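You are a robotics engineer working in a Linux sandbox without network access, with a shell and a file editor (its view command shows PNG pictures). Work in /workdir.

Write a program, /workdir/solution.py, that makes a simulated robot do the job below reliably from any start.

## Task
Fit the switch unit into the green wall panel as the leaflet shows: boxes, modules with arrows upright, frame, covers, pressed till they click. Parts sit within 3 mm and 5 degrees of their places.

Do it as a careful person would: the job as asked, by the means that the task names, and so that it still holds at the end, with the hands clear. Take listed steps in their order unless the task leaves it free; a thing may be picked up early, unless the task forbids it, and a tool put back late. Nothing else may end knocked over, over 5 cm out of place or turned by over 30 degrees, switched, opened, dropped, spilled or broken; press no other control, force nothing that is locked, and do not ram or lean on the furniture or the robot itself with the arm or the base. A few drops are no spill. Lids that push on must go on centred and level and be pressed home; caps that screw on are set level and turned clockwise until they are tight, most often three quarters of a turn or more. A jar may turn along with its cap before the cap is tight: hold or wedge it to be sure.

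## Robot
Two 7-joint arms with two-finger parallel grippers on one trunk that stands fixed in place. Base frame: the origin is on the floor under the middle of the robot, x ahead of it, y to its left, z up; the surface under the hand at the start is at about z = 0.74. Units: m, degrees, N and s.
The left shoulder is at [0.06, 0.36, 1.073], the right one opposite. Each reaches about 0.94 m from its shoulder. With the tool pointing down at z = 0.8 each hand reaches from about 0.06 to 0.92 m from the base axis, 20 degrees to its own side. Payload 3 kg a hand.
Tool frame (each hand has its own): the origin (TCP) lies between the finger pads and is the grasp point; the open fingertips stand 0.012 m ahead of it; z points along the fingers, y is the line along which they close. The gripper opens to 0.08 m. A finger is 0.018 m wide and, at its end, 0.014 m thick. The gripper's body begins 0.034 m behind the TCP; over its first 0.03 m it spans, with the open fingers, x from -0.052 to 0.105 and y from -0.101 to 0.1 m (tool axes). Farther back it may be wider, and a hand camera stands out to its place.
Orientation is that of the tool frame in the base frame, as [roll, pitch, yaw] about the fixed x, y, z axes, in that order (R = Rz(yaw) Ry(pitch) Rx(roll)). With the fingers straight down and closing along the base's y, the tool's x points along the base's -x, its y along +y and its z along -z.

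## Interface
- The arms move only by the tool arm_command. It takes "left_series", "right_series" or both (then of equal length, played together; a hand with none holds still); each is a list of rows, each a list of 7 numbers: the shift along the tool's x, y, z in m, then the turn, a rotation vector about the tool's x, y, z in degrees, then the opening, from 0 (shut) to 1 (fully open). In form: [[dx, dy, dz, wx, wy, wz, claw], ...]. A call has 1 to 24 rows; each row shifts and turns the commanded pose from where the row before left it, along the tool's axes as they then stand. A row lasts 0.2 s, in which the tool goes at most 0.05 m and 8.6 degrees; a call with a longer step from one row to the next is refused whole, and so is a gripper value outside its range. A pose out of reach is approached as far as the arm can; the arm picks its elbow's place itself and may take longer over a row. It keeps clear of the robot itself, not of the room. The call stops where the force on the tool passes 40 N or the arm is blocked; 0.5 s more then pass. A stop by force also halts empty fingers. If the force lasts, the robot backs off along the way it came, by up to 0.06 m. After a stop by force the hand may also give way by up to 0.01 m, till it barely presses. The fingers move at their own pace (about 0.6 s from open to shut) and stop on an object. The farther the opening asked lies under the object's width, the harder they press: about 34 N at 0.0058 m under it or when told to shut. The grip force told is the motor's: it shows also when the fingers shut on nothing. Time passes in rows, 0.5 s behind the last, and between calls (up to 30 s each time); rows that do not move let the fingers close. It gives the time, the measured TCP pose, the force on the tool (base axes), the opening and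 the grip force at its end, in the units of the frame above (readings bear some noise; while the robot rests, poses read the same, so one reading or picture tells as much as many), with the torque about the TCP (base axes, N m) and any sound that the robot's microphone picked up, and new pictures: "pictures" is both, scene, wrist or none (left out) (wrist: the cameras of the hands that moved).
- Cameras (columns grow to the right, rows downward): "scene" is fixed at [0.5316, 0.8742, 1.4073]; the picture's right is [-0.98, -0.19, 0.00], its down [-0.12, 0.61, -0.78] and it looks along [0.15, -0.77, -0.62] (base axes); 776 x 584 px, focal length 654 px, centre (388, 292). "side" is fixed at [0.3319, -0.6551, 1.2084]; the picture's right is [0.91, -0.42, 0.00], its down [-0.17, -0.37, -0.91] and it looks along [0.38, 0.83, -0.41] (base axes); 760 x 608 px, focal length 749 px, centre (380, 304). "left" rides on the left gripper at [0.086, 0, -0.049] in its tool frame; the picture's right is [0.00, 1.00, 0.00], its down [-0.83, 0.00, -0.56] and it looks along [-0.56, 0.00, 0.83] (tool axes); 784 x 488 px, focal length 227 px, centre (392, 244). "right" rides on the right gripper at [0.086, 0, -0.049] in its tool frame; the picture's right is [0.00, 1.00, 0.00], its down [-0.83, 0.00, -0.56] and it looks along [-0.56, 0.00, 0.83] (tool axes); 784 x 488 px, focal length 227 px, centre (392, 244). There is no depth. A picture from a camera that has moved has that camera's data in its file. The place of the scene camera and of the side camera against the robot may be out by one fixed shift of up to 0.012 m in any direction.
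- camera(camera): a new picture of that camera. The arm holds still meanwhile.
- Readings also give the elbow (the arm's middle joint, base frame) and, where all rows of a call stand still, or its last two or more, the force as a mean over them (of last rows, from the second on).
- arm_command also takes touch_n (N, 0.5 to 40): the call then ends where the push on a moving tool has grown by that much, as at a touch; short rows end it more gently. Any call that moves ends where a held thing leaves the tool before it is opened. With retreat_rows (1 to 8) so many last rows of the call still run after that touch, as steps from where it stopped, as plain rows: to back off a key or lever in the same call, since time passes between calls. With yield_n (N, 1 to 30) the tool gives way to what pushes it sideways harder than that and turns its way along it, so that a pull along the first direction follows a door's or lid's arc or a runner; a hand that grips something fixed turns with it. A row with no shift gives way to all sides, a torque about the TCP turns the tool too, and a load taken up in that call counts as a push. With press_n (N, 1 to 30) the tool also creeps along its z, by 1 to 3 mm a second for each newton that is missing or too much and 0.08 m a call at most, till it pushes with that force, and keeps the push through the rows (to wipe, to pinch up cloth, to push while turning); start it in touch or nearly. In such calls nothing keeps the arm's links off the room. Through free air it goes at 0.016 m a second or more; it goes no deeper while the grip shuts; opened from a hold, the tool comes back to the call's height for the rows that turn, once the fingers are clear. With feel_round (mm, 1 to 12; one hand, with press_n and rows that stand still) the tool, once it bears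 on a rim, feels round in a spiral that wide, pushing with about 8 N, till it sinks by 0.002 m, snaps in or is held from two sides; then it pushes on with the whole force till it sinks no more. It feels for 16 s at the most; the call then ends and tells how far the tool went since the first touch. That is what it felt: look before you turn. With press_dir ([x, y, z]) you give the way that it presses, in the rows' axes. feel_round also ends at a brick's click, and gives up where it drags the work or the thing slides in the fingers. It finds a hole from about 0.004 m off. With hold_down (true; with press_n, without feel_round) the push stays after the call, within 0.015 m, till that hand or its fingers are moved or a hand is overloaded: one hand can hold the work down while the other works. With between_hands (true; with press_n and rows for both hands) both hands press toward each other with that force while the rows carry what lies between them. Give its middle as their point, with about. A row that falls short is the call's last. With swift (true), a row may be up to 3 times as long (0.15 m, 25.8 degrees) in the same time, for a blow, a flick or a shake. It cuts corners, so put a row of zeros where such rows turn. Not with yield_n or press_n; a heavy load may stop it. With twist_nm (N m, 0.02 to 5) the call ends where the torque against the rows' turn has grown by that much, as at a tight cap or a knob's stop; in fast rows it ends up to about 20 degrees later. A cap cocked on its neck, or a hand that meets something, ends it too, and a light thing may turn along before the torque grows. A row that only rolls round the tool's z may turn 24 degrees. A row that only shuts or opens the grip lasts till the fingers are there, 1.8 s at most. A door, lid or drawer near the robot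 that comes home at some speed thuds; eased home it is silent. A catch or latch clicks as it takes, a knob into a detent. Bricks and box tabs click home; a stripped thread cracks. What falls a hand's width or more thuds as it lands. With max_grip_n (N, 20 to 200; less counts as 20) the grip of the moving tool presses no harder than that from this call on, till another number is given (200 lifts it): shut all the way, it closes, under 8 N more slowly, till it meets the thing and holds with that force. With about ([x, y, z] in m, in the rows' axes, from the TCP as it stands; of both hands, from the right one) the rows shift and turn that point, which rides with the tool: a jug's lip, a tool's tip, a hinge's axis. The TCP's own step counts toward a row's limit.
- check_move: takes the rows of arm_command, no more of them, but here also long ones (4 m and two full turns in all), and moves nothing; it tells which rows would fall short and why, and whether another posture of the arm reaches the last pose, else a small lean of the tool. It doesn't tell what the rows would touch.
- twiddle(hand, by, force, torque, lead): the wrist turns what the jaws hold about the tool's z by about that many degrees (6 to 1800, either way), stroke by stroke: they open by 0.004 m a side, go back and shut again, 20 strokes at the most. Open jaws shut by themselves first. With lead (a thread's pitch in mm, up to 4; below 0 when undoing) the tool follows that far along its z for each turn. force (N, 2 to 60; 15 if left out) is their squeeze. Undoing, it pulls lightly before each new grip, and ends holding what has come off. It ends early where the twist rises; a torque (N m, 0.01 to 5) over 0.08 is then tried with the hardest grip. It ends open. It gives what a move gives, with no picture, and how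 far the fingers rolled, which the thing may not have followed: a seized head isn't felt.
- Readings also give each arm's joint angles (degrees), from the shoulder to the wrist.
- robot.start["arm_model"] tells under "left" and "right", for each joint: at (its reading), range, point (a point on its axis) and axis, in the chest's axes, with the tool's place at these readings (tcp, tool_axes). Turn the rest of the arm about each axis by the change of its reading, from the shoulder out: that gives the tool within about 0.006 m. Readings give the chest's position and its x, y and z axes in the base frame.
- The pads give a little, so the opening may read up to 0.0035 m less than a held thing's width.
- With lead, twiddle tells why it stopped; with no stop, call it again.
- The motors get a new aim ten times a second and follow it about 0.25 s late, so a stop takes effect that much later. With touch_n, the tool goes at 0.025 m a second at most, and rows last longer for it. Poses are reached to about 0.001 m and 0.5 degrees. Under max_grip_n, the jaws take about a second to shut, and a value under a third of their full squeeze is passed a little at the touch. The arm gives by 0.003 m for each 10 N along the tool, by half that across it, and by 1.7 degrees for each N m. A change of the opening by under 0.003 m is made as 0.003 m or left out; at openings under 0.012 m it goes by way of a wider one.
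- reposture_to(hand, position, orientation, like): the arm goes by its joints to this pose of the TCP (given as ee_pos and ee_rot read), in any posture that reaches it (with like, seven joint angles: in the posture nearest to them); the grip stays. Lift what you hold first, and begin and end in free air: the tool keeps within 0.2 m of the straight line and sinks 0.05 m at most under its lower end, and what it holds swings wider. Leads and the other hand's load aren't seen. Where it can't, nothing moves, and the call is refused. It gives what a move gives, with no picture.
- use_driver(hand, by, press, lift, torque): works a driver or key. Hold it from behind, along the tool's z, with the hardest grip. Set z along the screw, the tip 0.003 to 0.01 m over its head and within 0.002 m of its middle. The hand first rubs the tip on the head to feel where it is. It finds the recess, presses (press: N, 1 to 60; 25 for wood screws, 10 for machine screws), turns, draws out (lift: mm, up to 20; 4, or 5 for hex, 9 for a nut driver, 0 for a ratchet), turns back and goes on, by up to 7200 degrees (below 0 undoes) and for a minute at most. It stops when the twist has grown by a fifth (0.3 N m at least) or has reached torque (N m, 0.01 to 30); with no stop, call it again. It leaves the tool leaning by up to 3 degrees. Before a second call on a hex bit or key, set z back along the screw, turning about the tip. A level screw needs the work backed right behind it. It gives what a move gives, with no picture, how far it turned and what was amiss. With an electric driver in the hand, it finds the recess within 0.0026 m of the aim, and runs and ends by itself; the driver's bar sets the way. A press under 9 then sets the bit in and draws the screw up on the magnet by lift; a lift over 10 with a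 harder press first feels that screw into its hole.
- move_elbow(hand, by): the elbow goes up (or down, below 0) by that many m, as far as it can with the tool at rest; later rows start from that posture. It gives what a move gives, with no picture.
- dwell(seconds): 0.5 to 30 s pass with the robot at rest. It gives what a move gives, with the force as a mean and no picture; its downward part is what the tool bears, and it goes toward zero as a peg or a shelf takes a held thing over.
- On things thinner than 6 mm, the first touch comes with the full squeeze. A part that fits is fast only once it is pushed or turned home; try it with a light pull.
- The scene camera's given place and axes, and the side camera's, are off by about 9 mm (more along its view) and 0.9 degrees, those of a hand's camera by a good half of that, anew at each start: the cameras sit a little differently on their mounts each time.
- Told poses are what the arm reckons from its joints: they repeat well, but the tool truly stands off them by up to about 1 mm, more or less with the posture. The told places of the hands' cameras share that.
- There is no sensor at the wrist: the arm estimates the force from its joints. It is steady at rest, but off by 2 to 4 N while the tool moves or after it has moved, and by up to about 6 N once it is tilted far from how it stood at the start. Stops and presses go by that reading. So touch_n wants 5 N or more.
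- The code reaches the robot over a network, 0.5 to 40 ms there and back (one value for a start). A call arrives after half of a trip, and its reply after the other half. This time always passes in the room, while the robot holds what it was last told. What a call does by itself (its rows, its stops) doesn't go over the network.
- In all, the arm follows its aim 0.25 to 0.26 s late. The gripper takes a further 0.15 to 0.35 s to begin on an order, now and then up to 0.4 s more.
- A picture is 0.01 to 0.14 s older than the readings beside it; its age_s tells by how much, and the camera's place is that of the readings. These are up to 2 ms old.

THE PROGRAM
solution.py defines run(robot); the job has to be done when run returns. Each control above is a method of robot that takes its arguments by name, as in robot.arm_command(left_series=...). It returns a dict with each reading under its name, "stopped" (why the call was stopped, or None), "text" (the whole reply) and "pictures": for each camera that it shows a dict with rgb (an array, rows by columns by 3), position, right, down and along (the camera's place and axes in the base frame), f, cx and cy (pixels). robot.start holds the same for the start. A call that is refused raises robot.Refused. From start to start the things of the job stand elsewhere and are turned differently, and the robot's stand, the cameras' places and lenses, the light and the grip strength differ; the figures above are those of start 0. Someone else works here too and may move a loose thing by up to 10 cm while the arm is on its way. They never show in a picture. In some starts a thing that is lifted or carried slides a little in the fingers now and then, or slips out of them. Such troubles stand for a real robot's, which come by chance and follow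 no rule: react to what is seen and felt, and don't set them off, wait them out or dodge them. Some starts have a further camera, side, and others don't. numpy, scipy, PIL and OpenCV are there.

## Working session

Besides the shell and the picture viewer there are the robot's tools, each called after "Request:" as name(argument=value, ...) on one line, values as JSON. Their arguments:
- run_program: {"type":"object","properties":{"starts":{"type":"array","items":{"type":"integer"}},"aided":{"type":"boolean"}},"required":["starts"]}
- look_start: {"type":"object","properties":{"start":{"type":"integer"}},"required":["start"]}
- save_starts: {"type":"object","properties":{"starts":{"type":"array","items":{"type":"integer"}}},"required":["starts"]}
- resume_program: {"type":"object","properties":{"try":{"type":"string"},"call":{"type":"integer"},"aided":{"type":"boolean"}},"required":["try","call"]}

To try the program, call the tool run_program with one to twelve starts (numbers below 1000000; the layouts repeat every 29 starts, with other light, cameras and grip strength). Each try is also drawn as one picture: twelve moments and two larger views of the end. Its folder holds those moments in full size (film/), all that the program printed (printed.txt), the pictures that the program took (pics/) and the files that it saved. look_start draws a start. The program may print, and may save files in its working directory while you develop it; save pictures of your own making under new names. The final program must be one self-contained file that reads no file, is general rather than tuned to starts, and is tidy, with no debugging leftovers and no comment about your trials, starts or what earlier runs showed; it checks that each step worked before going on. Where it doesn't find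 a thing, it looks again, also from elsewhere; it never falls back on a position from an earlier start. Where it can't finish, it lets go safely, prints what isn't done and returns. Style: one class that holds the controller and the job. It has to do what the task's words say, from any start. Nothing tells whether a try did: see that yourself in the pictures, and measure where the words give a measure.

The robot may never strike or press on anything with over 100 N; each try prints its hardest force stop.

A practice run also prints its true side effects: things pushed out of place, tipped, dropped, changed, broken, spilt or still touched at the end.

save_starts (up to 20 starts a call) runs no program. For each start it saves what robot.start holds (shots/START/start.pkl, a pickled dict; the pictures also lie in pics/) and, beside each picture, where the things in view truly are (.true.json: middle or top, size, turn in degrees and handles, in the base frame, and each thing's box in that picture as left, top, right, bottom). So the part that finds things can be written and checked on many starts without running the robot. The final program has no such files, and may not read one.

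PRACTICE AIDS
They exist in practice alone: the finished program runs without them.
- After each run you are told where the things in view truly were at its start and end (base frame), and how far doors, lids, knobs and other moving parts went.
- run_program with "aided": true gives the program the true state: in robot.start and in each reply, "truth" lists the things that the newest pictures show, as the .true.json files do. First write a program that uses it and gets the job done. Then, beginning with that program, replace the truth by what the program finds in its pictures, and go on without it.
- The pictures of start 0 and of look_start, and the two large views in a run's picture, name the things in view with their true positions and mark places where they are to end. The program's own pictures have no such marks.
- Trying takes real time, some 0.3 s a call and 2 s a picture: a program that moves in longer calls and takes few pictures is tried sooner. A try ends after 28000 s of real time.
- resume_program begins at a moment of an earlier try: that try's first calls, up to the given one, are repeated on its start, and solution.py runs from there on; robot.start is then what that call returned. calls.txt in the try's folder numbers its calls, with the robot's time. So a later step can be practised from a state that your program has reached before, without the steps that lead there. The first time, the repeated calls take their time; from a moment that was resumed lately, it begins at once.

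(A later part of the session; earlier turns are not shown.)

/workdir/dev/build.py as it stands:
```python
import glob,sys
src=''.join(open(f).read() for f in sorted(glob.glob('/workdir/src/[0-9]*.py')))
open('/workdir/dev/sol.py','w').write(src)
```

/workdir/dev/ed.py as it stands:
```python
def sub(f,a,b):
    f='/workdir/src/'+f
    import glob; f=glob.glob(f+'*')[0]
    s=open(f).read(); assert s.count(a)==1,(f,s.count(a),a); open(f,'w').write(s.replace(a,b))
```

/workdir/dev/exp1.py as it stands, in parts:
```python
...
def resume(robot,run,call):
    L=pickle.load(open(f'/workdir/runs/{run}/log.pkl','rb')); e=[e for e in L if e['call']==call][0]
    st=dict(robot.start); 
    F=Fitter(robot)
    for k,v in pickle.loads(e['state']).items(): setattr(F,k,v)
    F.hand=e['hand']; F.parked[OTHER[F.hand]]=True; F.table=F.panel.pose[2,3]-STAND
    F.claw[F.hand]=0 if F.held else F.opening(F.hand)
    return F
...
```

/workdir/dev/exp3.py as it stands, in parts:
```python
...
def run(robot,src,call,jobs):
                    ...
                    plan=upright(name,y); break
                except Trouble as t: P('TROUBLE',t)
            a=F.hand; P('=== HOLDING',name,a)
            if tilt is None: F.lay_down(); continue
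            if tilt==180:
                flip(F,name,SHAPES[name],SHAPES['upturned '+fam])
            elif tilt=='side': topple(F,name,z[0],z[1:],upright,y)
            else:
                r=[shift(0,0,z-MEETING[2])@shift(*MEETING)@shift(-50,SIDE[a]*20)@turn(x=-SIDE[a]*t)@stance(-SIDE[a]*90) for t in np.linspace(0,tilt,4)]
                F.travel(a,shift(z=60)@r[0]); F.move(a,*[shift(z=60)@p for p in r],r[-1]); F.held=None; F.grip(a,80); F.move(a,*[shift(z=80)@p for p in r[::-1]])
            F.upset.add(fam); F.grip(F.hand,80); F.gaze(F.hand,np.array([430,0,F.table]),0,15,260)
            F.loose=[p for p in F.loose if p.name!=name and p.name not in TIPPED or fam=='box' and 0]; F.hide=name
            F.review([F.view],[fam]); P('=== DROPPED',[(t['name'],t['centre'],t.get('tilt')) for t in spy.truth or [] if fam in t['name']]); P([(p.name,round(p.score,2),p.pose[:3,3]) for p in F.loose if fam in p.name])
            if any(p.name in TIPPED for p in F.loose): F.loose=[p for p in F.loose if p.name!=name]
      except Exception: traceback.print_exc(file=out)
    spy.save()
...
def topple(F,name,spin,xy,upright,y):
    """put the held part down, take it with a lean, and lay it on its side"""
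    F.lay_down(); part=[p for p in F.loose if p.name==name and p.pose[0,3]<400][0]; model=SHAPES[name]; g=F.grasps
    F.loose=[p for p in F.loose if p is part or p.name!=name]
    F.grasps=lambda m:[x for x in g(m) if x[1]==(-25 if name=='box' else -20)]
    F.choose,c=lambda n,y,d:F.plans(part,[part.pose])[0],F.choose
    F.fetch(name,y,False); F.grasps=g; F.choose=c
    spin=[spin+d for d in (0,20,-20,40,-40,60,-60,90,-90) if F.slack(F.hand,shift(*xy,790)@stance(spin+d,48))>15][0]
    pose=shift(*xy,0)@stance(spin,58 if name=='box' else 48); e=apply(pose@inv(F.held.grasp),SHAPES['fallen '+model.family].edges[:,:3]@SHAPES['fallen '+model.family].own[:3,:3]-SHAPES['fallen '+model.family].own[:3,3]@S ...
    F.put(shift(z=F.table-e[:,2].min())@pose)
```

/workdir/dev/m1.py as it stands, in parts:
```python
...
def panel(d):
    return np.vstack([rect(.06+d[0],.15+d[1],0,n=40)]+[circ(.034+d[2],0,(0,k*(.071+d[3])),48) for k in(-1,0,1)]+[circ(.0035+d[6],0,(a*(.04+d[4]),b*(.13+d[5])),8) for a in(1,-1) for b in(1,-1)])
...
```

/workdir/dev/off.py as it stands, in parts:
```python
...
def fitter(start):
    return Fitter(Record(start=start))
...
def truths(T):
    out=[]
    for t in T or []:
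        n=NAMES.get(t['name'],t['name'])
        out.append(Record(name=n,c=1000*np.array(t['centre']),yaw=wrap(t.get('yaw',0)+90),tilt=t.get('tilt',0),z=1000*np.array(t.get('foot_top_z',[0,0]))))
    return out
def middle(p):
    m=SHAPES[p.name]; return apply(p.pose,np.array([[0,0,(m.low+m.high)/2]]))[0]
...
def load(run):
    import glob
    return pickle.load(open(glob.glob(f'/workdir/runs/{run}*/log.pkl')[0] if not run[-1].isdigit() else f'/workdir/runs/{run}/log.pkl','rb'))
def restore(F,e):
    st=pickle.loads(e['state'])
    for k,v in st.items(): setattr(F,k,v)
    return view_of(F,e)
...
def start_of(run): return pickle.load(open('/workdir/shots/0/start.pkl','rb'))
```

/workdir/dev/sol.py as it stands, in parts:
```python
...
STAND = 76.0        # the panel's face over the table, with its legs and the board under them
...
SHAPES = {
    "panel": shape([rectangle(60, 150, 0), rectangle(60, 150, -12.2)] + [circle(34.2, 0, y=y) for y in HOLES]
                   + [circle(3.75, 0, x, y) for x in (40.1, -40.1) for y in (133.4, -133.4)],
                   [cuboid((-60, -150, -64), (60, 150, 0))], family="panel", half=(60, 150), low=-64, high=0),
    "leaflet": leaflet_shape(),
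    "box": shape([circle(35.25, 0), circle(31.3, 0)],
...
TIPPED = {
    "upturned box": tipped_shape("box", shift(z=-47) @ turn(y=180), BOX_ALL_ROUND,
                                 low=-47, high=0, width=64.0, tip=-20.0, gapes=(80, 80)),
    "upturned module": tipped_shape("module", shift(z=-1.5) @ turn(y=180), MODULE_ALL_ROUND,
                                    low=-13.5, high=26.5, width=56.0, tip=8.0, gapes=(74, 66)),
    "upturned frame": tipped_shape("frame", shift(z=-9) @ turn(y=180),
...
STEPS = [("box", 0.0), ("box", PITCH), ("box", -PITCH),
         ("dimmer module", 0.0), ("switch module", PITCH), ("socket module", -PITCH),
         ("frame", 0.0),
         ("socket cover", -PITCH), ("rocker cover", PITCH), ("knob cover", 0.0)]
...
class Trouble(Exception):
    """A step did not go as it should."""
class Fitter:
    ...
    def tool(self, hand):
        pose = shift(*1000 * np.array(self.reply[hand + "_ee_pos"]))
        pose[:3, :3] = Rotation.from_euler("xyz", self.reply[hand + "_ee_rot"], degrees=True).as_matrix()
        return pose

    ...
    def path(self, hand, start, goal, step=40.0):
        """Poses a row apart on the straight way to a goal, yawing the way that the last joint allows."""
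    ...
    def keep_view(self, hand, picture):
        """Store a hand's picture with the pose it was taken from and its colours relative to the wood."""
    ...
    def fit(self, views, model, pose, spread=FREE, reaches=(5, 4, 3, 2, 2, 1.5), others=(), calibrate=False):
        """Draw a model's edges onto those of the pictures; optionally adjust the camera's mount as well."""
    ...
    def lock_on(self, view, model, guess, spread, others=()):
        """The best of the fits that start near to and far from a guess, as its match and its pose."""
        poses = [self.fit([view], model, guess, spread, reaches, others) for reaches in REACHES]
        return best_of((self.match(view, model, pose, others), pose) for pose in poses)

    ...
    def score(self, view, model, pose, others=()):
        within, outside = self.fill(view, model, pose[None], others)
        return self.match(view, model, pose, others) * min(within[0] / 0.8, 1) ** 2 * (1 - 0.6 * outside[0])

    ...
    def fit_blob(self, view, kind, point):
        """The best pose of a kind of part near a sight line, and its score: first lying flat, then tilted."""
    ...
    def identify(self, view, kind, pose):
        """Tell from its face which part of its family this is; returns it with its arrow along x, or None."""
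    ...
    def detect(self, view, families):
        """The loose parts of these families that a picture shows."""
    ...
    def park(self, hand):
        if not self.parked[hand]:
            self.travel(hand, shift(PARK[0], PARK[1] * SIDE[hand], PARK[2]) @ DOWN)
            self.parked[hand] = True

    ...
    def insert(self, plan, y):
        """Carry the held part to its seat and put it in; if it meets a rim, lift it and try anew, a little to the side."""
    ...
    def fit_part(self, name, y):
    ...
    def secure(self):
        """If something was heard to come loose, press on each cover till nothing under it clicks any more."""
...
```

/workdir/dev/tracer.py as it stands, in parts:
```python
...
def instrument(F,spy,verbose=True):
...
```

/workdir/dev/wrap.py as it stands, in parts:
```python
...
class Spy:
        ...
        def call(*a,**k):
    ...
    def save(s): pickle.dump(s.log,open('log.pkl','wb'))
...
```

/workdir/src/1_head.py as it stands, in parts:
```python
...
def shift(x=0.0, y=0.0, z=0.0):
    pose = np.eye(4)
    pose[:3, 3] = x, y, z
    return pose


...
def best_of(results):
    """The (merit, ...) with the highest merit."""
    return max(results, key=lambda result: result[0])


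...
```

Request:
resume_program(try="018_start2111", call=22, aided=true)

```text
start 2111: the program ran to its end; ended at 137 s after 10 calls; force stops 0; side effects: none; picture: runs/027_start2111/film.png
truly, at the start (base frame, m): grey triple frame middle [0.7, 0.05, 0.764], turned -90.0 degrees; orange cavity box middle [0.525, 0.267, 0.775], turned -90.0 degrees; orange cavity box middle [0.525, 0.37, 0.775], turned -90.0 degrees; orange cavity box middle [0.63, 0.267, 0.775], turned -90.0 degrees; black switch module middle [0.439, -0.291, 0.76], turned 112.0 degrees; rocker cover middle [0.74, 0.322, 0.761], turned -16.0 degrees; blue dimmer module middle [0.736, -0.17, 0.772], turned -65.0 degrees; knob cover middle [0.687, -0.278, 0.764], turned -131.0 degrees; red socket module middle [0.428, -0.116, 0.76], turned 164.0 degrees; socket cover middle [0.715, 0.22, 0.761], turned -90.0 degrees; green wall panel middle [0.55, 0.05, 0.784], turned -90.0 degrees; switch kit board middle [0.61, 0.05, 0.75], turned -90.0 degrees
truly, at the end (base frame, m): grey triple frame middle [0.7, 0.05, 0.764], turned -90.0 degrees; orange cavity box middle [0.525, 0.267, 0.775], turned -90.0 degrees; orange cavity box middle [0.525, 0.37, 0.775], turned -90.0 degrees; orange cavity box middle [0.361, 0.049, 0.763], turned -40.0 degrees; black switch module middle [0.439, -0.291, 0.76], turned 112.0 degrees; rocker cover middle [0.74, 0.322, 0.761], turned -16.0 degrees; blue dimmer module middle [0.736, -0.17, 0.772], turned -65.0 degrees; knob cover middle [0.687, -0.278, 0.764], turned -131.0 degrees; red socket module middle [0.428, -0.116, 0.76], turned 164.0 degrees; socket cover middle [0.715, 0.22, 0.761], turned -90.0 degrees; green wall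 panel middle [0.55, 0.05, 0.784], turned -90.0 degrees; switch kit board middle [0.61, 0.05, 0.75], turned -90.0 degrees
```

```bash
cd /workdir && grep -v "feel miss\|joints\|swing" runs/027_start2111/trace.txt | cut -c1-220
```

```text
[0 119s] PLAN box 0 left (240, 0) lean 0 cost 0 gape 80 
[2 122s]  confirm True box 1.06 630.21 266.51 798.80 yaw -5.0 tilt 0.1
[6 128s]  fetched op 65.9
[6] === HOLDING box left
      call 8 t 134.0 | stopped in row 11 (left hand): the force on the tool changed by as much as was asked; the commanded pose now l []
Traceback (most recent call last):
  File "/workdir/dev/exp3.py", line 40, in run
    elif tilt=='side': topple(F,name,z[0],z[1:],upright,y)
                       ~~~~~~^^^^^^^^^^^^^^^^^^^^^^^^^^^^^
  File "/workdir/dev/exp3.py", line 68, in topple
    F.fetch(name,y,False); F.grasps=g; F.choose=c
    ~~~~~~~^^^^^^^^^^^^^^
  File "/workdir/dev/tracer.py", line 12, in g
    try: r=f(*a,**k)
           ~^^^^^^^^
  File "/workdir/dev/sol.py", line 1143, in fetch
    plan = self.choose(name, y, detour)
  File "/workdir/dev/exp3.py", line 67, in <lambda>
    F.choose,c=lambda n,y,d:F.plans(part,[part.pose])[0],F.choose
                            ~~~~~~~~~~~~~~~~~~~~~~~~~^^^
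IndexError: list index out of range
```

```bash
cd /workdir && sed -i 's/@shift(-50,SIDE\[a\]\*20)@turn(x=-SIDE\[a\]\*t)@stance(-SIDE\[a\]\*90)/@shift(-90,SIDE[a]*20)@turn(z=ROT.pop(0) if 0 else rot)@turn(x=-SIDE[a]*t)@stance(SIDE[a]*90)/; s/^            else:$/            else:\n                rot=ROT.pop(0)*SIDE[a]/' dev/exp3.py && cat > solution.py <<'EOF'
import sys; sys.path.insert(0,'/workdir/dev')
import exp3
exp3.ROT=[0,20,10]
def run(robot):
    exp3.run(robot,'018_start2111',22,[('box',0,80,815),('box',0,80,815),('box',0,84,820),('box',0,None,0)])
EOF
```

```text
(no output)
```

Request:
resume_program(try="018_start2111", call=22, aided=true)

```text
start 2111: the program ran to its end; ended at 128 s after 6 calls; force stops 0; side effects: cavity box is still touched; picture: runs/028_start2111/film.png
truly, at the start (base frame, m): grey triple frame middle [0.7, 0.05, 0.764], turned -90.0 degrees; orange cavity box middle [0.525, 0.267, 0.775], turned -90.0 degrees; orange cavity box middle [0.525, 0.37, 0.775], turned -90.0 degrees; orange cavity box middle [0.63, 0.267, 0.775], turned -90.0 degrees; black switch module middle [0.439, -0.291, 0.76], turned 112.0 degrees; rocker cover middle [0.74, 0.322, 0.761], turned -16.0 degrees; blue dimmer module middle [0.736, -0.17, 0.772], turned -65.0 degrees; knob cover middle [0.687, -0.278, 0.764], turned -131.0 degrees; red socket module middle [0.428, -0.116, 0.76], turned 164.0 degrees; socket cover middle [0.715, 0.22, 0.761], turned -90.0 degrees; green wall panel middle [0.55, 0.05, 0.784], turned -90.0 degrees; switch kit board middle [0.61, 0.05, 0.75], turned -90.0 degrees
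truly, at the end (base frame, m): grey triple frame middle [0.7, 0.05, 0.764], turned -90.0 degrees; orange cavity box middle [0.525, 0.267, 0.775], turned -90.0 degrees; orange cavity box middle [0.525, 0.37, 0.775], turned -90.0 degrees; orange cavity box middle [0.63, 0.267, 0.796], turned -90.0 degrees; black switch module middle [0.439, -0.291, 0.76], turned 112.0 degrees; rocker cover middle [0.74, 0.322, 0.761], turned -16.0 degrees; blue dimmer module middle [0.736, -0.17, 0.772], turned -65.0 degrees; knob cover middle [0.687, -0.278, 0.764], turned -131.0 degrees; red socket module middle [0.428, -0.116, 0.76], turned 164.0 degrees; socket cover middle [0.715, 0.22, 0.761], turned -90.0 degrees; switch kit board middle [0.61, 0.05, 0.75], turned -90.0 degrees; green wall panel middle [0.55, 0.05, 0.784], turned -90.0 degrees; switch unit leaflet middle [0.921, 0.05, 0.873], turned -92.0 degrees
```

```bash
cd /workdir && grep -v "feel miss\|joints\|swing" runs/028_start2111/trace.txt | cut -c1-220
```

```text
[0 119s] PLAN box 0 left (240, 0) lean 0 cost 0 gape 80 
[2 122s]  confirm True box 1.06 630.11 266.50 798.90 yaw -5.0 tilt 0.1
[6 128s]  fetched op 65.9
[6] === HOLDING box left
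Traceback (most recent call last):
  File "/workdir/dev/exp3.py", line 44, in run
    F.travel(a,shift(z=60)@r[0]); F.move(a,*[shift(z=60)@p for p in r],r[-1]); F.held=None; F.grip(a,80); F.move(a,*[shift(z=80)@p for p in r[::-1]])
    ~~~~~~~~^^^^^^^^^^^^^^^^^^^^
  File "/workdir/dev/sol.py", line 944, in travel
    raise Trouble(f"the {hand} hand has no free way")
sol.Trouble: the left hand has no free way
```

```bash
cd /workdir && sed -i "s/(-25 if name=='box' else -20)/-20/; s/58 if name=='box'/63 if name=='box'/" dev/exp3.py && cat > solution.py <<'EOF'
import sys; sys.path.insert(0,'/workdir/dev')
import exp3
def run(robot):
    exp3.run(robot,'018_start2111',22,[('box',0,'side',(-90,360,120)),('box',0,'side',(-140,380,60)),('box',0,'side',(90,360,0)),('box',0,None,0)])
EOF
```

```text
(no output)
```

Request:
resume_program(try="018_start2111", call=22, aided=true)

```text
start 2111: the program ran to its end; ended at 413 s after 126 calls; force stops 0; side effects: none; picture: runs/029_start2111/film.png
truly, at the start (base frame, m): grey triple frame middle [0.7, 0.05, 0.764], turned -90.0 degrees; orange cavity box middle [0.525, 0.267, 0.775], turned -90.0 degrees; orange cavity box middle [0.525, 0.37, 0.775], turned -90.0 degrees; orange cavity box middle [0.63, 0.267, 0.775], turned -90.0 degrees; black switch module middle [0.439, -0.291, 0.76], turned 112.0 degrees; rocker cover middle [0.74, 0.322, 0.761], turned -16.0 degrees; blue dimmer module middle [0.736, -0.17, 0.772], turned -65.0 degrees; knob cover middle [0.687, -0.278, 0.764], turned -131.0 degrees; red socket module middle [0.428, -0.116, 0.76], turned 164.0 degrees; socket cover middle [0.715, 0.22, 0.761], turned -90.0 degrees; green wall panel middle [0.55, 0.05, 0.784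], turned -90.0 degrees; switch kit board middle [0.61, 0.05, 0.75], turned -90.0 degrees
truly, at the end (base frame, m): grey triple frame middle [0.7, 0.05, 0.764], turned -90.0 degrees; orange cavity box middle [0.525, 0.267, 0.775], turned -90.0 degrees; orange cavity box middle [0.525, 0.37, 0.775], turned -90.0 degrees; orange cavity box middle [0.36, 0.05, 0.763], turned 162.0 degrees; black switch module middle [0.439, -0.291, 0.76], turned 112.0 degrees; rocker cover middle [0.74, 0.322, 0.761], turned -16.0 degrees; blue dimmer module middle [0.736, -0.17, 0.772], turned -65.0 degrees; knob cover middle [0.687, -0.278, 0.764], turned -131.0 degrees; red socket module middle [0.428, -0.116, 0.76], turned 164.0 degrees; socket cover middle [0.715, 0.22, 0.761], turned -90.0 degrees; green wall panel middle [0.55, 0.05, 0.784], turned -90.0 degrees; switch kit board middle [0.61, 0.05, 0.75], turned -90.0 degrees
```

```bash
cd /workdir && grep -v "feel miss\|joints\|swing" runs/029_start2111/trace.txt | cut -c1-220
```

```text
[0 119s] PLAN box 0 left (240, 0) lean 0 cost 0 gape 80 
[2 122s]  confirm True box 1.06 630.21 266.51 798.80 yaw -5.0 tilt 0.1
[6 128s]  fetched op 65.9
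[6] === HOLDING box left
      call 8 t 134.1 | stopped in row 12 (left hand): the force on the tool changed by as much as was asked; the commanded pose now l []
[11 140s]  confirm True box 1.15 360.67 49.72 787.03 yaw 45.2 tilt 0.1
[15 146s]  fetched op 66.8
      call 17 t 152.8 | stopped in row 11 (left hand): the force on the tool changed by as much as was asked; the commanded pose now l []
[20] === DROPPED [('orange cavity box', [0.525, 0.267, 0.775], 0), ('orange cavity box', [0.525, 0.37, 0.775], 0), ('orange cavity box', [0.365, 0.13, 0.774], 87)]
[20] [('fallen box', np.float64(0.82), array([364.69, 120.34, 773.31])), ('box', np.float64(0.59), array([524.19, 267.95, 798.49]))]
[20 160s] PLAN box 0 right (180, 0) lean 15 cost 21 gape 80 
[22 171s]  confirm True fallen box 1.10 365.17 119.21 775.41 yaw -89.6 tilt 2.6
[26 177s]  fetched op 65.9
      call 28 t 182.2 | stopped in row 11 (right hand): the force on the tool changed by as much as was asked; the commanded pose now  []
[31] after [('box', np.float64(0.98))]
[31 189s] PLAN box 0 right (150, 0) lean 0 cost 0 gape 80 
[32 196s]  confirm True box 1.16 363.26 134.94 787.97 yaw -5.0 tilt 0.1
[36 202s]  fetched op 66.4
[36] === HOLDING box right
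      call 38 t 207.0 | stopped in row 11 (right hand): the force on the tool changed by as much as was asked; the commanded pose now  []
[41 214s]  confirm True box 1.18 359.43 49.53 787.69 yaw -44.8 tilt 0.2
[45 220s]  fetched op 67.0
      call 48 t 232.6 | stopped in row 12 (right hand): the force on the tool changed by as much as was asked; the commanded pose now  []
[52] === DROPPED [('orange cavity box', [0.525, 0.267, 0.775], 0), ('orange cavity box', [0.525, 0.37, 0.775], 0), ('orange cavity box', [0.386, 0.066, 0.774], 87)]
[52] [('fallen box', np.float64(0.75), array([378.62,  59.66, 775.28])), ('box', np.float64(0.61), array([524.81, 267.59, 799.83]))]
[52 244s] PLAN box 0 right (180, 0) lean 15 cost 19 gape 80 
[53 249s]  confirm True fallen box 1.09 378.52 59.04 775.46 yaw -139.3 tilt 2.7
[57 256s]  fetched op 66.10000000000001
      call 59 t 261.1 | stopped in row 12 (right hand): the force on the tool changed by as much as was asked; the commanded pose now  []
[62] after [('box', np.float64(0.97))]
[62 267s] PLAN box 0 right (150, 0) lean 0 cost 0 gape 80 
[63 274s]  confirm True box 1.15 322.30 68.19 787.92 yaw 2.5 tilt 0.1
[67 279s]  fetched op 66.10000000000001
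[67] === HOLDING box right
      call 69 t 284.2 | stopped in row 11 (right hand): the force on the tool changed by as much as was asked; the commanded pose now  []
[72 291s]  confirm True box 1.17 359.56 51.20 787.69 yaw -44.8 tilt 0.2
[76 297s]  fetched op 69.5
      call 79 t 306.6 | stopped in row 11 (right hand): the force on the tool changed by as much as was asked; the commanded pose now  []
[82] === DROPPED [('orange cavity box', [0.525, 0.267, 0.775], 0), ('orange cavity box', [0.525, 0.37, 0.775], 0), ('orange cavity box', [0.376, -0.012, 0.774], 87)]
[82] [('fallen box', np.float64(0.76), array([379.47, -21.04, 771.05])), ('box', np.float64(0.61), array([524.66, 267.36, 799.88]))]
[82 314s] PLAN box 0 left (0, 0) lean 25 cost 49 gape 80 
[84 324s]  confirm True fallen box 0.89 376.54 -23.02 765.84 yaw -90.3 tilt 3.5
[88 331s]  fetched op 66.10000000000001
      call 90 t 336.1 | stopped in row 11 (left hand): the force on the tool changed by as much as was asked; the commanded pose now l []
[93] after [('upturned box', np.float64(0.77))]
[93 343s] PLAN box 0 left (0, 0) lean 0 cost 0 gape 80 
[94 346s]  confirm True upturned box 1.07 316.26 118.79 785.94 yaw -2.5 tilt 0.6
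[98 352s]  fetched op 66.19999999999999
      call 114 t 388.2 | stopped in row 12 (right hand): the force on the tool changed by as much as was asked; the commanded pose now  []
[117] after [('box', np.float64(0.98))]
[117 395s] PLAN box 0 right (60, 0) lean 0 cost 0 gape 80 
[118 399s]  confirm True box 1.12 359.78 47.92 787.63 yaw -5.0 tilt 0.3
[122 405s]  fetched op 65.69999999999999
[122] === HOLDING box right
      call 124 t 409.9 | stopped in row 11 (right hand): the force on the tool changed by as much as was asked; the commanded pose now  []
```

```bash
cd /workdir && nproc && ls runs | grep -E "^01[58]_" && cat > dev/t22.py <<'EOF'
import sys; sys.path.insert(0,'/workdir/dev')
from off import *
from multiprocessing import Pool
cv2.setNumThreads(1)
def job(run):
    L=load(run); F=fitter(start_of(0)); out=[]; F.upset={'box','module','frame','cover'}; worst={}
    for e in L:
        if e['tag'] not in('fetch','survey'): continue
        v=restore(F,e); F.table=F.panel.pose[2,3]-STAND; T=truths(e['truth'])
        if F.held: continue
        if e['tag']=='fetch':
            if not F.loose: continue
            p=min(F.loose,key=lambda p:norm(p.pose[:2,3]-v.tool[:2,3])); m=SHAPES[p.name]
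            _,pose=best_of(F.lock_on(v,m,shift(z=z)@p.pose,(8,8,4,5,5,8)) for z in (0,-4,4))
            F.upset=set(); a=F.identify(v,p.name,pose); F.upset={'box','module','frame','cover'}
            n='upturned '+m.family; b=F.score(v,SHAPES[n],F.fit([v],SHAPES[n],pose,(5,5,5,8,8,8),(3,2,2,1.5)))
            if a and a.score-b<0.15: out.append(f'{run} {e["call"]} confirm {a.name} {a.score:.2f} vs upturned {b:.2f}')
        elif e['call']<30:
            for p in F.detect(v,['box','module','cover','frame']):
                if p.name in TIPPED:
                    t=min(T,key=lambda t:norm(t.c-middle(p))); out.append(f'{run} {e["call"]} survey {p.name} {p.score:.2f} at {p.pose[:3,3].round()} near {t.name} {norm(t.c-middle(p)):.0f}')
    return out
if __name__=='__main__':
    with Pool(4) as P:
        for o in P.imap(job,sys.argv[1:]): print('\n'.join(o) or '-',flush=True)
EOF
time timeout 560 python3 dev/t22.py $(ls runs | grep -E "^01[58]_")
```

```text
2
015_start16
015_start17
015_start27
015_start28
015_start3
015_start6
018_start2035
018_start2041
018_start2055
018_start2069
018_start2083
018_start2097
018_start2111
018_start2125
015_start16 10 survey upturned module 0.49 at [ 760. -190.  748.] near knob cover 13
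015_start16 10 survey fallen module 0.53 at [777.  80. 788.] near frame 78
015_start16 21 survey upturned module 0.44 at [726. 474. 755.] near rocker cover 9
015_start16 21 survey fallen module 0.54 at [777. 137. 790.] near frame 37
015_start16 117 confirm switch module 0.59 vs upturned 0.51
015_start17 19 survey upturned cover 0.73 at [777. 311. 765.] near rocker cover 9
015_start17 21 survey upturned module 0.62 at [719. 216. 763.] near socket cover 10
015_start17 21 survey fallen module 0.60 at [677. 109. 785.] near frame 67
015_start27 10 survey upturned module 0.42 at [ 795. -293.  750.] near knob cover 12
015_start27 19 survey fallen module 0.46 at [744. 366. 784.] near rocker cover 26
015_start27 118 confirm switch module 0.62 vs upturned 0.48
015_start27 220 confirm socket cover 0.31 vs upturned 0.26
-
015_start3 8 survey upturned module 0.43 at [ 790. -322.  759.] near knob cover 8
015_start3 10 survey upturned module 0.41 at [ 782. -329.  751.] near knob cover 15
015_start3 19 survey fallen module 0.45 at [848. 194. 788.] near socket cover 37
015_start6 8 survey upturned module 0.52 at [ 648. -189.  743.] near knob cover 19
015_start6 19 survey fallen module 0.46 at [733. 470. 773.] near rocker cover 14
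015_start6 21 survey upturned module 0.49 at [721. 476. 750.] near rocker cover 15
018_start2035 8 survey upturned module 0.46 at [ 792. -355.  765.] near knob cover 119
018_start2035 19 survey fallen module 0.45 at [684. 265. 789.] near rocker cover 36
018_start2035 21 survey upturned module 0.41 at [768. 161. 743.] near socket cover 10
018_start2035 21 survey fallen module 0.52 at [676.  19. 782.] near frame 76
018_start2035 21 survey fallen module 0.54 at [676. -57. 784.] near frame 32
018_start2035 23 confirm box 0.00 vs upturned 0.00
018_start2035 24 confirm box 0.81 vs upturned 0.67
018_start2041 10 survey upturned module 0.46 at [ 812. -260.  745.] near knob cover 16
018_start2041 21 survey upturned module 0.51 at [820. 258. 749.] near socket cover 14
018_start2041 21 survey fallen module 0.49 at [778. 174. 790.] near frame 82
018_start2041 22 confirm box 0.75 vs upturned 0.61
real	9m20.030s
user	0m0.672s
sys	0m0.113s
```

```bash
cd /workdir && python3 - <<'EOF'
import sys; sys.path.insert(0,'/workdir/dev')
from ed import sub
sub('3','''                score, pose, kind = best_of((*self.fit_blob(view, kind, point), kind) for kind in kinds)
''','''                score, pose, kind = *self.fit_blob(view, family, point), family
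                for other in tipped * bool(score < 0.76):
                    score, pose, kind = best_of([(score, pose, kind), (*self.fit_blob(view, other, point), other)])
''')
sub('3','''            kinds = [family] + [kind for kind in TIPPED if family in self.upset and family in kind]
''','''            tipped = [kind for kind in TIPPED if family in self.upset and family in kind]
''')
EOF
python3 dev/build.py; grep -n "^\[1[67][0-9]\|Trying\|call 1[67]" runs/018_start2097/trace.txt | cut -c1-200 | head -30; python3 -c "
import pickle
print([(e['call'],e['tag']) for e in pickle.load(open('runs/018_start2097/log.pkl','rb')) if 160<e['call']<185])"
```

```text
83:[160 304s]   seat socket module ('-0.87 -0.35 -0.83 -0.28 0.21 -0.29', 0.71)
84:[165 318s] survey ('right', ['frame'], 0, 250) ['frame 0.78 799,50,769 y0 t0', 'socket cover 0.76 836,254,766 y88 t1', 'rocker cover 0.67 766,381,766 y-95 t1', 'knob cover 0.65 817,-289,764 y52 t1'
85:[165 318s] PLAN frame 0.0 left (180, 35.5) lean 5 cost 9 gape 26 
86:[170 347s]  confirm True frame 1.14 800.06 49.56 769.94 yaw -0.4 tilt 0.1
87:[172 349s]    feel miss 0.7 -0.37 0.34 0.51 F [-0.2 -1.1 -0.1]
88:[174 352s]  fetched op 13.0
89:      call 175 t 353.5 | stopped in row 7 (left hand): the held thing left the tool; the commanded pose is now the measured one []
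90:Trying again: the left hand was stopped: stopped in row 7 (left hand): the held thing left the tool; the commanded pose is now the measured one.
104:Trying again: the frame was not where it seemed to be.
[(163, 'survey'), (165, 'survey'), (170, 'fetch'), (175, 'insert'), (180, ''), (181, 'survey'), (183, 'survey')]
```

```bash
cd /workdir && cat > dev/exp4.py <<'EOF'
"""dev only: carries on the job from a logged picture"""
import contextlib, traceback
from sol import *
from exp1 import resume
from wrap import Spy
from tracer import instrument
def run(robot,src,call,trouble=True):
    spy=Spy(robot); F=resume(spy,src,call); spy.fitter=F; instrument(F,spy); out=open('trace.txt','w',buffering=1)
    F.keep_view(F.hand,robot.start['pictures'][F.hand]); bring=F.bring
    def first(*a): F.bring=bring; raise Trouble('resumed')
    if trouble: F.bring=first
    with contextlib.redirect_stdout(out):
        try:
            for name,y in STEPS[len(F.fitted):]: F.fit_part(name,y)
            F.secure(); F.park(F.hand)
        except Exception: traceback.print_exc(file=out)
    spy.save()
EOF
cat > solution.py <<'EOF'
import sys; sys.path.insert(0,'/workdir/dev')
import exp4
def run(robot): exp4.run(robot,'018_start2097',175)
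EOF
```

```text
(no output)
```

Request:
resume_program(try="018_start2097", call=175, aided=true)

```text
start 2097: the program ran to its end; ended at 990 s after 268 calls; force stops 0; side effects: none; picture: runs/030_start2097/film.png
truly, at the start (base frame, m): grey triple frame middle [0.8, 0.05, 0.764], turned -90.0 degrees; orange cavity box middle [0.625, 0.267, 0.775], turned -90.0 degrees; orange cavity box middle [0.625, 0.37, 0.775], turned -90.0 degrees; orange cavity box middle [0.73, 0.267, 0.775], turned -90.0 degrees; black switch module middle [0.625, -0.27, 0.772], turned -90.0 degrees; rocker cover middle [0.765, 0.381, 0.761], turned 175.0 degrees; blue dimmer module middle [0.758, -0.176, 0.772], turned 1.0 degrees; knob cover middle [0.817, -0.289, 0.764], turned 142.0 degrees; red socket module middle [0.535, -0.204, 0.76], turned -88.0 degrees; socket cover middle [0.836, 0.254, 0.761], turned 178.0 degrees; green wall panel middle [0.65, 0.05, 0.784], turned -90.0 degrees; switch kit board middle [0.71, 0.05, 0.75], turned -90.0 degrees
truly, at the end (base frame, m): grey triple frame middle [0.65, 0.049, 0.824], turned -90.0 degrees; orange cavity box middle [0.65, 0.12, 0.794], turned -95.0 degrees; orange cavity box middle [0.65, 0.049, 0.794], turned -122.0 degrees; orange cavity box middle [0.651, -0.022, 0.794], turned -120.0 degrees; black switch module middle [0.65, 0.12, 0.811], turned -90.0 degrees; rocker cover middle [0.65, 0.12, 0.83], turned -90.0 degrees; blue dimmer module middle [0.65, 0.049, 0.811], turned -89.0 degrees; knob cover middle [0.65, 0.049, 0.834], turned 179.0 degrees; red socket module middle [0.651, -0.022, 0.811], turned -90.0 degrees; socket cover middle [0.651, -0.022, 0.831], turned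 91.0 degrees
```

```bash
cd /workdir && grep -v "feel miss\|held m\|stopped in row.*changed by" runs/030_start2097/trace.txt | cut -c1-220
```

```text
Trying again: resumed.
[5 364s]   seat frame None
[8 388s] survey ('left', ['frame'], 0, 250) ['socket cover 0.76 836,254,766 y88 t1', 'rocker cover 0.67 766,381,766 y-95 t1', 'knob cover 0.65 817,-289,764 y52 t1']
[13 432s] survey ('right', ['frame'], 0, 250) ['socket cover 0.76 836,254,766 y88 t1', 'upturned frame 0.76 773,53,770 y3 t0', 'rocker cover 0.67 766,381,766 y-95 t1', 'knob cover 0.65 817,-289,764 y52 t1']
[13 432s] PLAN frame 0.0 left (180, 35.5) lean 5 cost 10 gape 40 
[18 474s]  confirm True upturned frame 1.12 774.17 53.28 769.83 yaw 2.5 tilt 0.0
[22 478s]  fetched op 25.6
      call 23 t 479.9 | stopped in row 4 (left hand): the held thing left the tool; the commanded pose is now the measured one []
Trying again: the left hand was stopped: stopped in row 4 (left hand): the held thing left the tool; the commanded pose is now the measured one.
[28 490s]   seat frame None
[31 514s] survey ('left', ['frame'], 0, 250) ['socket cover 0.76 836,254,766 y88 t1', 'rocker cover 0.67 766,381,766 y-95 t1', 'knob cover 0.65 817,-289,764 y52 t1']
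[36 557s] survey ('right', ['frame'], 0, 250) ['socket cover 0.76 836,254,766 y88 t1', 'upturned frame 0.74 771,59,770 y3 t0', 'rocker cover 0.67 766,381,766 y-95 t1', 'knob cover 0.65 817,-289,764 y52 t1']
[36 557s] PLAN frame 0.0 left (180, 35.5) lean 5 cost 9 gape 40 
[41 598s]  confirm True upturned frame 1.13 771.11 59.50 769.77 yaw 2.4 tilt 0.1
[45 603s]  fetched op 25.6
      call 46 t 604.3 | stopped in row 5 (left hand): the held thing left the tool; the commanded pose is now the measured one []
Trying again: the left hand was stopped: stopped in row 5 (left hand): the held thing left the tool; the commanded pose is now the measured one.
[51 614s]   seat frame None
[54 638s] survey ('left', ['frame'], 0, 250) ['socket cover 0.76 836,254,766 y88 t1', 'rocker cover 0.67 766,381,766 y-95 t1', 'knob cover 0.65 817,-289,764 y52 t1']
[59 682s] survey ('right', ['frame'], 0, 250) ['socket cover 0.76 836,254,766 y88 t1', 'rocker cover 0.67 766,381,766 y-95 t1', 'knob cover 0.65 817,-289,764 y52 t1', 'upturned frame 0.58 752,27,771 y1 t6']
[59 682s] PLAN frame 0.0 right (180, -35.5) lean 5 cost 23 gape 40 
[61 714s]  confirm True upturned frame 0.90 751.59 32.17 765.92 yaw 1.0 tilt 6.8
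[61 714s] PLAN frame 0.0 left (180, 35.5) lean 10 cost 31 gape 40 
[66 728s]  confirm True upturned frame 1.08 751.87 32.27 766.41 yaw 0.5 tilt 6.8
[70 732s]  fetched op 25.6
[91 778s] PLAN frame 0.0 right (0, 35.5) lean 0 cost 2 gape 26 
[93 787s]  confirm True frame 0.92 410.05 50.89 749.01 yaw 89.9 tilt 0.2
[97 791s]  fetched op 13.0
[105 803s]   seat frame ('0.45 -0.02 -0.30 -0.03 0.23 0.37', 0.76)
[105 803s] PLAN socket cover -71.0 left (180, 0) lean 0 cost 9 gape 70 
[108 813s]  confirm True socket cover 1.01 836.25 254.17 765.44 yaw 87.6 tilt 0.2
[112 819s]  fetched op 54.4
[127 836s]   seat socket cover ('-0.86 0.02 1.17 0.03 0.36 0.33', 0.88)
      call 134 t 843.3 |  ['heard: snap']
[134 843s]    push 1 F [-5.6  1.7 16.4] z 846.3
[135 845s]   seat socket cover ('-1.15 0.11 -0.27 0.25 0.62 0.38', 0.88)
[135 845s] PLAN rocker cover 71.0 left (0, 0) lean 0 cost 3 gape 70 
[137 850s]  confirm True rocker cover 0.97 765.31 381.18 764.46 yaw -94.7 tilt 0.9
[141 855s]  fetched op 54.4
[164 880s]   seat rocker cover ('-0.12 0.58 0.28 0.34 -0.23 -0.44', 0.76)
      call 172 t 887.9 |  ['heard: snap']
[172 888s]    push 1 F [-8.9  0.7 19.7] z 849.7
[173 889s]   seat rocker cover ('0.11 0.39 -0.88 0.13 -0.10 -0.15', 0.79)
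[173 889s] PLAN knob cover 0.0 right (0, 0) lean 0 cost 3 gape 70 
[176 899s]  confirm True knob cover 0.86 816.97 -289.40 764.88 yaw 51.8 tilt 0.5
[180 905s]  fetched op 54.4
[259 977s]   seat knob cover ('0.17 -0.34 1.76 0.59 0.44 -0.91', 0.71)
      call 266 t 984.2 |  ['heard: snap']
[266 984s]    push 1 F [-4.4 -2.  14. ] z 857.8
[267 986s]   seat knob cover ('-0.37 -0.20 0.90 0.40 0.20 -0.90', 0.71)
```

```bash
cd /workdir && sed -n '1,3p' runs/030_start2097/calls.txt | cut -c1-300; grep -E "^ *(19[6-9]|22[01]|175|174)\b" runs/030_start2097/calls.txt | cut -c1-900; grep -A70 "^\[180 " runs/030_start2097/trace.txt | grep -v "stopped in row" | cut -c1-170
```

```text
1 1.0 s arm_command
2 3.5 s arm_command
3 6.4 s arm_command
174 351.7 s arm_command
175 353.5 s arm_command
196 477.4 s arm_command
197 478.4 s arm_command
198 479.9 s arm_command
199 481.2 s arm_command
220 602.7 s arm_command
221 604.3 s arm_command
[180 905s]  fetched op 54.4
[181 908s]    held m0.81 in tool 0.06 0.26 4.80 | on panel 0.04 0.25 45.60 -1.43 0.64 89.26 | panel m0.83 650.06 49.50 816.30 -0.13 0.16 0.38
[182 910s]    held m0.80 in tool 0.10 0.15 4.88 | on panel -0.11 -0.32 32.13 -0.39 0.47 90.43 | panel m0.79 650.07 49.26 816.39 -0.12 0.11 0.44
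[185 913s]    feel miss 0.5 0.16 0.03 0.44 F [ 0.1  0.6 -0.1]
[186 914s]    held m0.79 in tool 0.28 0.26 4.67 | on panel -0.04 -0.91 27.40 0.32 0.10 90.27 | panel m0.80 650.29 49.42 816.32 -0.13 0.13 0.46
[191 918s]    feel miss 3.2 0.21 0.34 3.19 F [-0.6  0.3 -0.2]
[192 919s]    held m0.79 in tool 0.16 0.26 4.83 | on panel -0.59 -0.65 34.50 -0.51 -0.40 89.27 | panel m0.79 650.24 49.20 816.27 -0.07 0.12 0.43
[197 923s]    feel miss 0.9 -0.77 0.34 -0.19 F [-0.2  0.4 -1.3]
[198 924s]    held m0.78 in tool 0.30 0.30 4.64 | on panel -0.50 -0.50 27.12 0.48 0.38 90.22 | panel m0.81 650.17 49.48 816.23 -0.13 0.13 0.50
[202 927s]    feel miss 3.3 -0.42 -0.02 3.29 F [-0.7  0.7  4.3]
[203 928s]    held m0.81 in tool 0.10 0.19 4.89 | on panel -0.16 -0.39 34.56 -0.36 -0.58 89.27 | panel m0.78 650.07 49.56 816.25 -0.13 0.14 0.46
[208 932s]    feel miss 0.6 -0.16 0.32 -0.52 F [-0.2  0.4 -0.9]
[209 933s]    held m0.80 in tool 0.25 0.24 4.68 | on panel 0.26 0.47 26.68 0.45 0.72 90.51 | panel m0.80 649.95 49.53 816.25 -0.14 0.16 0.49
[214 937s]    feel miss 3.2 0.13 -0.15 3.19 F [ 0.1 -1.4  2.6]
[215 938s]    held m0.80 in tool 0.18 0.21 4.79 | on panel -0.02 0.07 34.43 -0.20 -0.32 89.49 | panel m0.80 650.10 49.56 816.17 -0.08 0.14 0.43
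[218 941s]    feel miss 0.6 -0.25 -0.50 -0.15 F [ 0.3  1.  -1.1]
[219 942s]    held m0.80 in tool 0.23 0.17 4.68 | on panel 0.05 -1.33 27.11 0.38 0.71 90.48 | panel m0.81 650.07 49.37 816.20 -0.10 0.09 0.49
[224 946s]    feel miss 3.6 0.09 0.96 3.44 F [-1.  -0.1 -0.7]
[225 947s]    held m0.79 in tool 0.20 0.26 4.75 | on panel -0.59 -0.87 34.28 -0.09 -0.69 89.68 | panel m0.79 650.12 49.43 816.26 -0.16 0.17 0.44
[230 951s]    feel miss 0.8 -0.63 0.31 0.30 F [-0.4  0.7 -0.7]
[231 952s]    held m0.79 in tool 0.23 0.20 4.72 | on panel -1.11 -0.13 27.35 0.27 0.23 90.62 | panel m0.81 650.19 49.57 816.42 -0.15 0.19 0.45
[236 956s]    feel miss 3.1 0.61 0.12 3.02 F [-2.1  0.8  2.5]
[237 957s]    held m0.80 in tool 0.18 0.26 4.77 | on panel 0.20 -0.44 35.15 -0.57 -0.25 89.49 | panel m0.79 650.20 49.49 816.17 -0.13 0.20 0.44
[240 960s]    feel miss 0.5 -0.23 0.28 -0.33 F [ 0.1  0.6 -0.7]
[241 960s]    held m0.80 in tool 0.21 0.26 4.71 | on panel 0.90 0.01 26.87 0.25 0.16 90.25 | panel m0.80 650.02 49.32 816.23 -0.18 0.15 0.45
[246 965s]    feel miss 4.9 0.71 0.67 4.81 F [-0.4 -0.1 -0.9]
[247 966s]    held m0.80 in tool 0.08 0.32 4.85 | on panel -0.22 -0.69 34.30 -0.04 -0.41 89.25 | panel m0.79 650.25 49.60 816.16 -0.10 0.15 0.41
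[251 969s]    feel miss 0.5 -0.05 0.40 0.22 F [-0.2  0.7 -1.6]
[252 970s]    held m0.83 in tool 0.28 0.27 4.67 | on panel -0.13 -0.64 27.02 0.24 0.52 90.63 | panel m0.81 650.03 49.61 816.30 -0.15 0.13 0.46
[257 974s]    feel miss 3.0 0.28 -0.07 3.02 F [-0.8  0.7 -0.8]
[259 977s]   seat knob cover ('0.17 -0.34 1.76 0.59 0.44 -0.91', 0.71)
[262 981s]    feel miss 13.2 0.29 0.75 13.17 F [0.2 0.2 0. ]
      call 266 t 984.2 |  ['heard: snap']
[266 984s]    push 1 F [-4.4 -2.  14. ] z 857.8
[267 986s]   seat knob cover ('-0.37 -0.20 0.90 0.40 0.20 -0.90', 0.71)
```

View /workdir/runs/030_start2097/film.png

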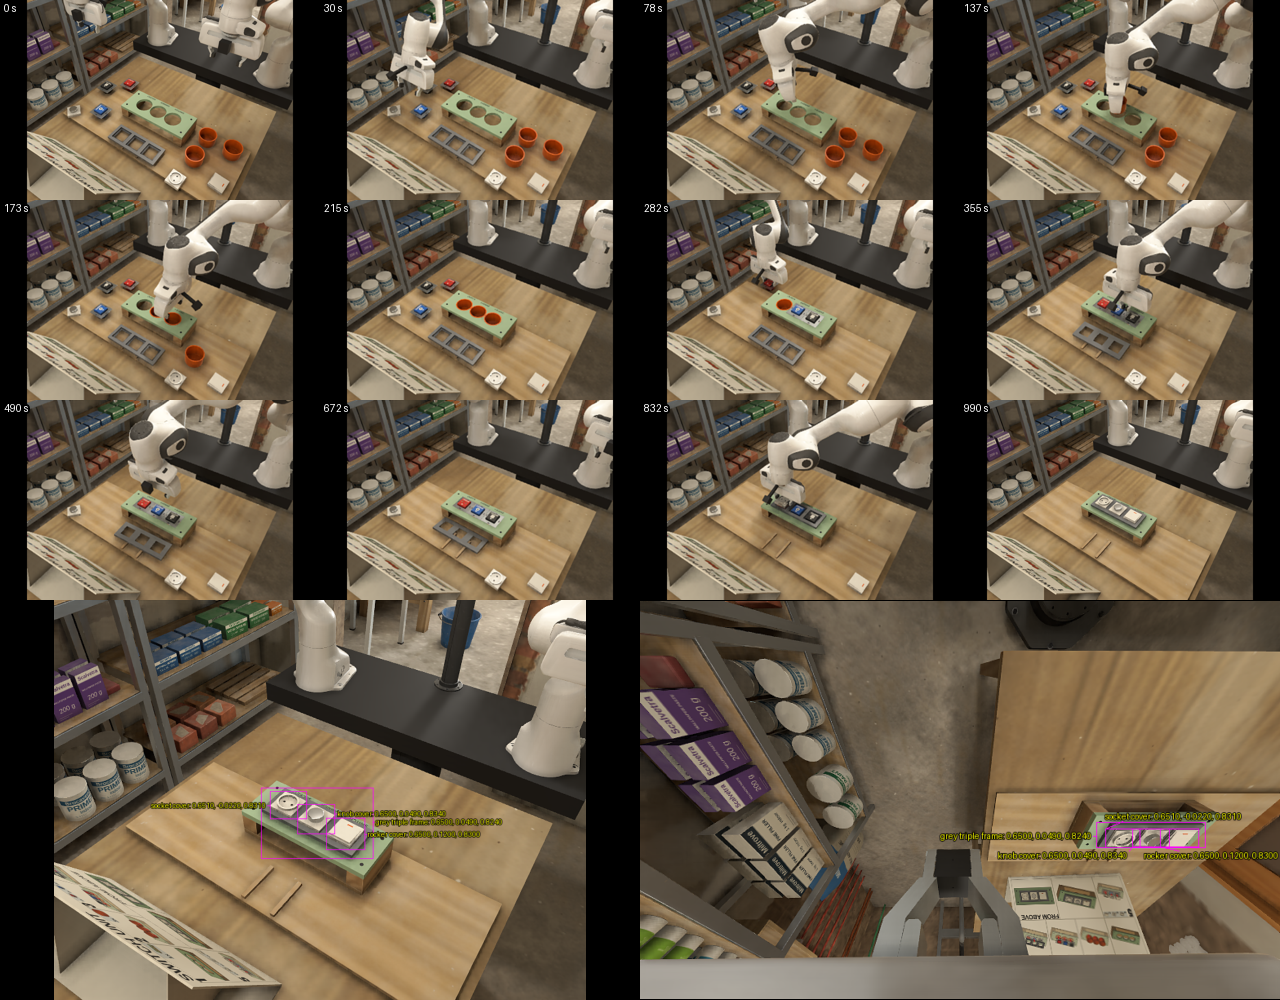

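```bash
cd /workdir && ls runs/030_start2097 runs/030_start2097/pics | head -30; cat > /tmp/t.py <<'EOF'
import sys; sys.path.insert(0,'/workdir/dev')
from off import *
for run,calls in (('018_start2097',(170,175)),('030_start2097',(18,23,41,46,66))):
    for e in load(run):
        if e['call'] in calls:
            r=e['read']; h=e['hand']; print(run,e['call'],r['time'],r[h+'_ee_pos'],r[h+'_ee_rot'],r[h+'_force'],r[h+'_opening'],r[h+'_elbow'],r[h+'_joint angles'],[(t['centre'],t.get('tilt')) for t in e['truth'] if 'frame' in t['name']]); 
            if r['stopped']: print('    ',r['text'][:300])
EOF
python3 /tmp/t.py
```

```text
runs/030_start2097:
calls.txt
film
film.png
log.pkl
pics
printed.txt
solution.py
trace.txt

runs/030_start2097/pics:
204_left.json
204_left.png
210_left.json
210_left.png
211_left.json
211_left.png
214_left.json
214_left.png
218_right.json
218_right.png
220_right.json
220_right.png
226_left.json
226_left.png
237_left.json
237_left.png
238_left.json
238_left.png
240_left.json
018_start2097 170 346.8 [0.7989, 0.0846, 0.8049] [-179.7, -5.1, 0.0] [-1.6, -1.9, -1.4] 0.0259 [0.374, 0.296, 1.1332] [4.7, 66.3, 27.7, 59.7, -32.9, 56.1, -145.9] [([0.8, 0.05, 0.764], 0)]
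018_start2097 175 353.5 [0.6505, 0.0853, 0.8636] [-180.0, -5.1, 0.6] [-1.3, -0.9, -1.0] 0.0 [0.309, 0.341, 1.284] [-6.3, 37.1, 34.1, 106.5, -33.8, 41.6, -132.5] [([0.774, 0.054, 0.765], 180)]
     time: 353.5
left_ee_pos: [0.6505, 0.0853, 0.8636]
left_ee_rot: [-180.0, -5.1, 0.6]
left_force: [-1.3, -0.9, -1.0]
left_moment: [0.22, -0.23, 0.13]
left_opening: 0.0
left_grip_force: 33.8
left_joint angles: [-6.3, 37.1, 34.1, 106.5, -33.8, 41.6, -132.5]
left_elbow: [0.309, 0.341, 1.284]
right_ee_pos:
030_start2097 18 473.6 [0.7718, 0.0882, 0.8048] [-179.9, 5.2, 3.2] [-1.9, -1.1, -1.9] 0.04 [0.3729, 0.2889, 1.1328] [6.4, 66.1, 25.4, 56.8, -23.3, 66.5, -147.7] [([0.774, 0.054, 0.764], 180)]
030_start2097 41 598.2 [0.7688, 0.0946, 0.804] [-179.8, 5.5, 2.9] [-1.4, -0.9, -1.2] 0.04 [0.37, 0.286, 1.143] [8.3, 63.8, 20.3, 59.5, -18.1, 64.8, -150.0] [([0.771, 0.06, 0.764], 180)]
030_start2097 66 727.7 [0.7462, 0.0678, 0.8009] [179.8, 3.2, 1.1] [-3.1, -2.7, -1.0] 0.04 [0.3609, 0.2772, 1.168] [10.8, 59.0, 17.9, 68.7, -16.5, 57.6, -148.9] [([0.752, 0.032, 0.761], 173)]
```

```bash
cd /workdir && for f in runs/0{0,1}*/trace.txt; do n=$(grep -c "call.*left the tool" $f); if [ $n -gt 0 ]; then echo "$f $n"; grep -B12 "call.*left the tool" $f | grep "PLAN\|left the tool" | cut -c1-130; fi; done; ls runs/0{0,1}*/trace.txt | wc -l; grep -l "slipped out" runs/*/trace.txt
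```

```text
runs/010_start2/trace.txt 1
[146 273s] PLAN frame 0.0 right (180, -35.5) lean 0 cost 0 gape 26 
      call 153 t 283.0 | stopped in row 1 (right hand): the held thing left the tool; the commanded pose is now the measured one [
runs/012_start18/trace.txt 2
[158 320s] PLAN frame 0.0 right (180, -35.5) lean 0 cost 0 gape 26 
      call 165 t 329.0 | stopped in row 1 (right hand): the held thing left the tool; the commanded pose is now the measured one [
[207 418s] PLAN rocker cover 71.0 left (0, 0) lean 0 cost 3 gape 70 
      call 214 t 431.8 | stopped in row 10 (left hand): the held thing left the tool; the commanded pose is now the measured one [
runs/012_start6/trace.txt 1
[102 243s] PLAN switch module 71.0 left (180, 0) lean 0 cost 4 gape 62 
      call 109 t 257.1 | stopped in row 22 (left hand): the held thing left the tool; the commanded pose is now the measured one [
runs/018_start2097/trace.txt 1
[165 318s] PLAN frame 0.0 left (180, 35.5) lean 5 cost 9 gape 26 
      call 175 t 353.5 | stopped in row 7 (left hand): the held thing left the tool; the commanded pose is now the measured one []
25grep: runs/00*/trace.txt: No such file or directory
bash: [: -gt: unary operator expected
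ls: cannot access 'runs/00*/trace.txt': No such file or directory
```

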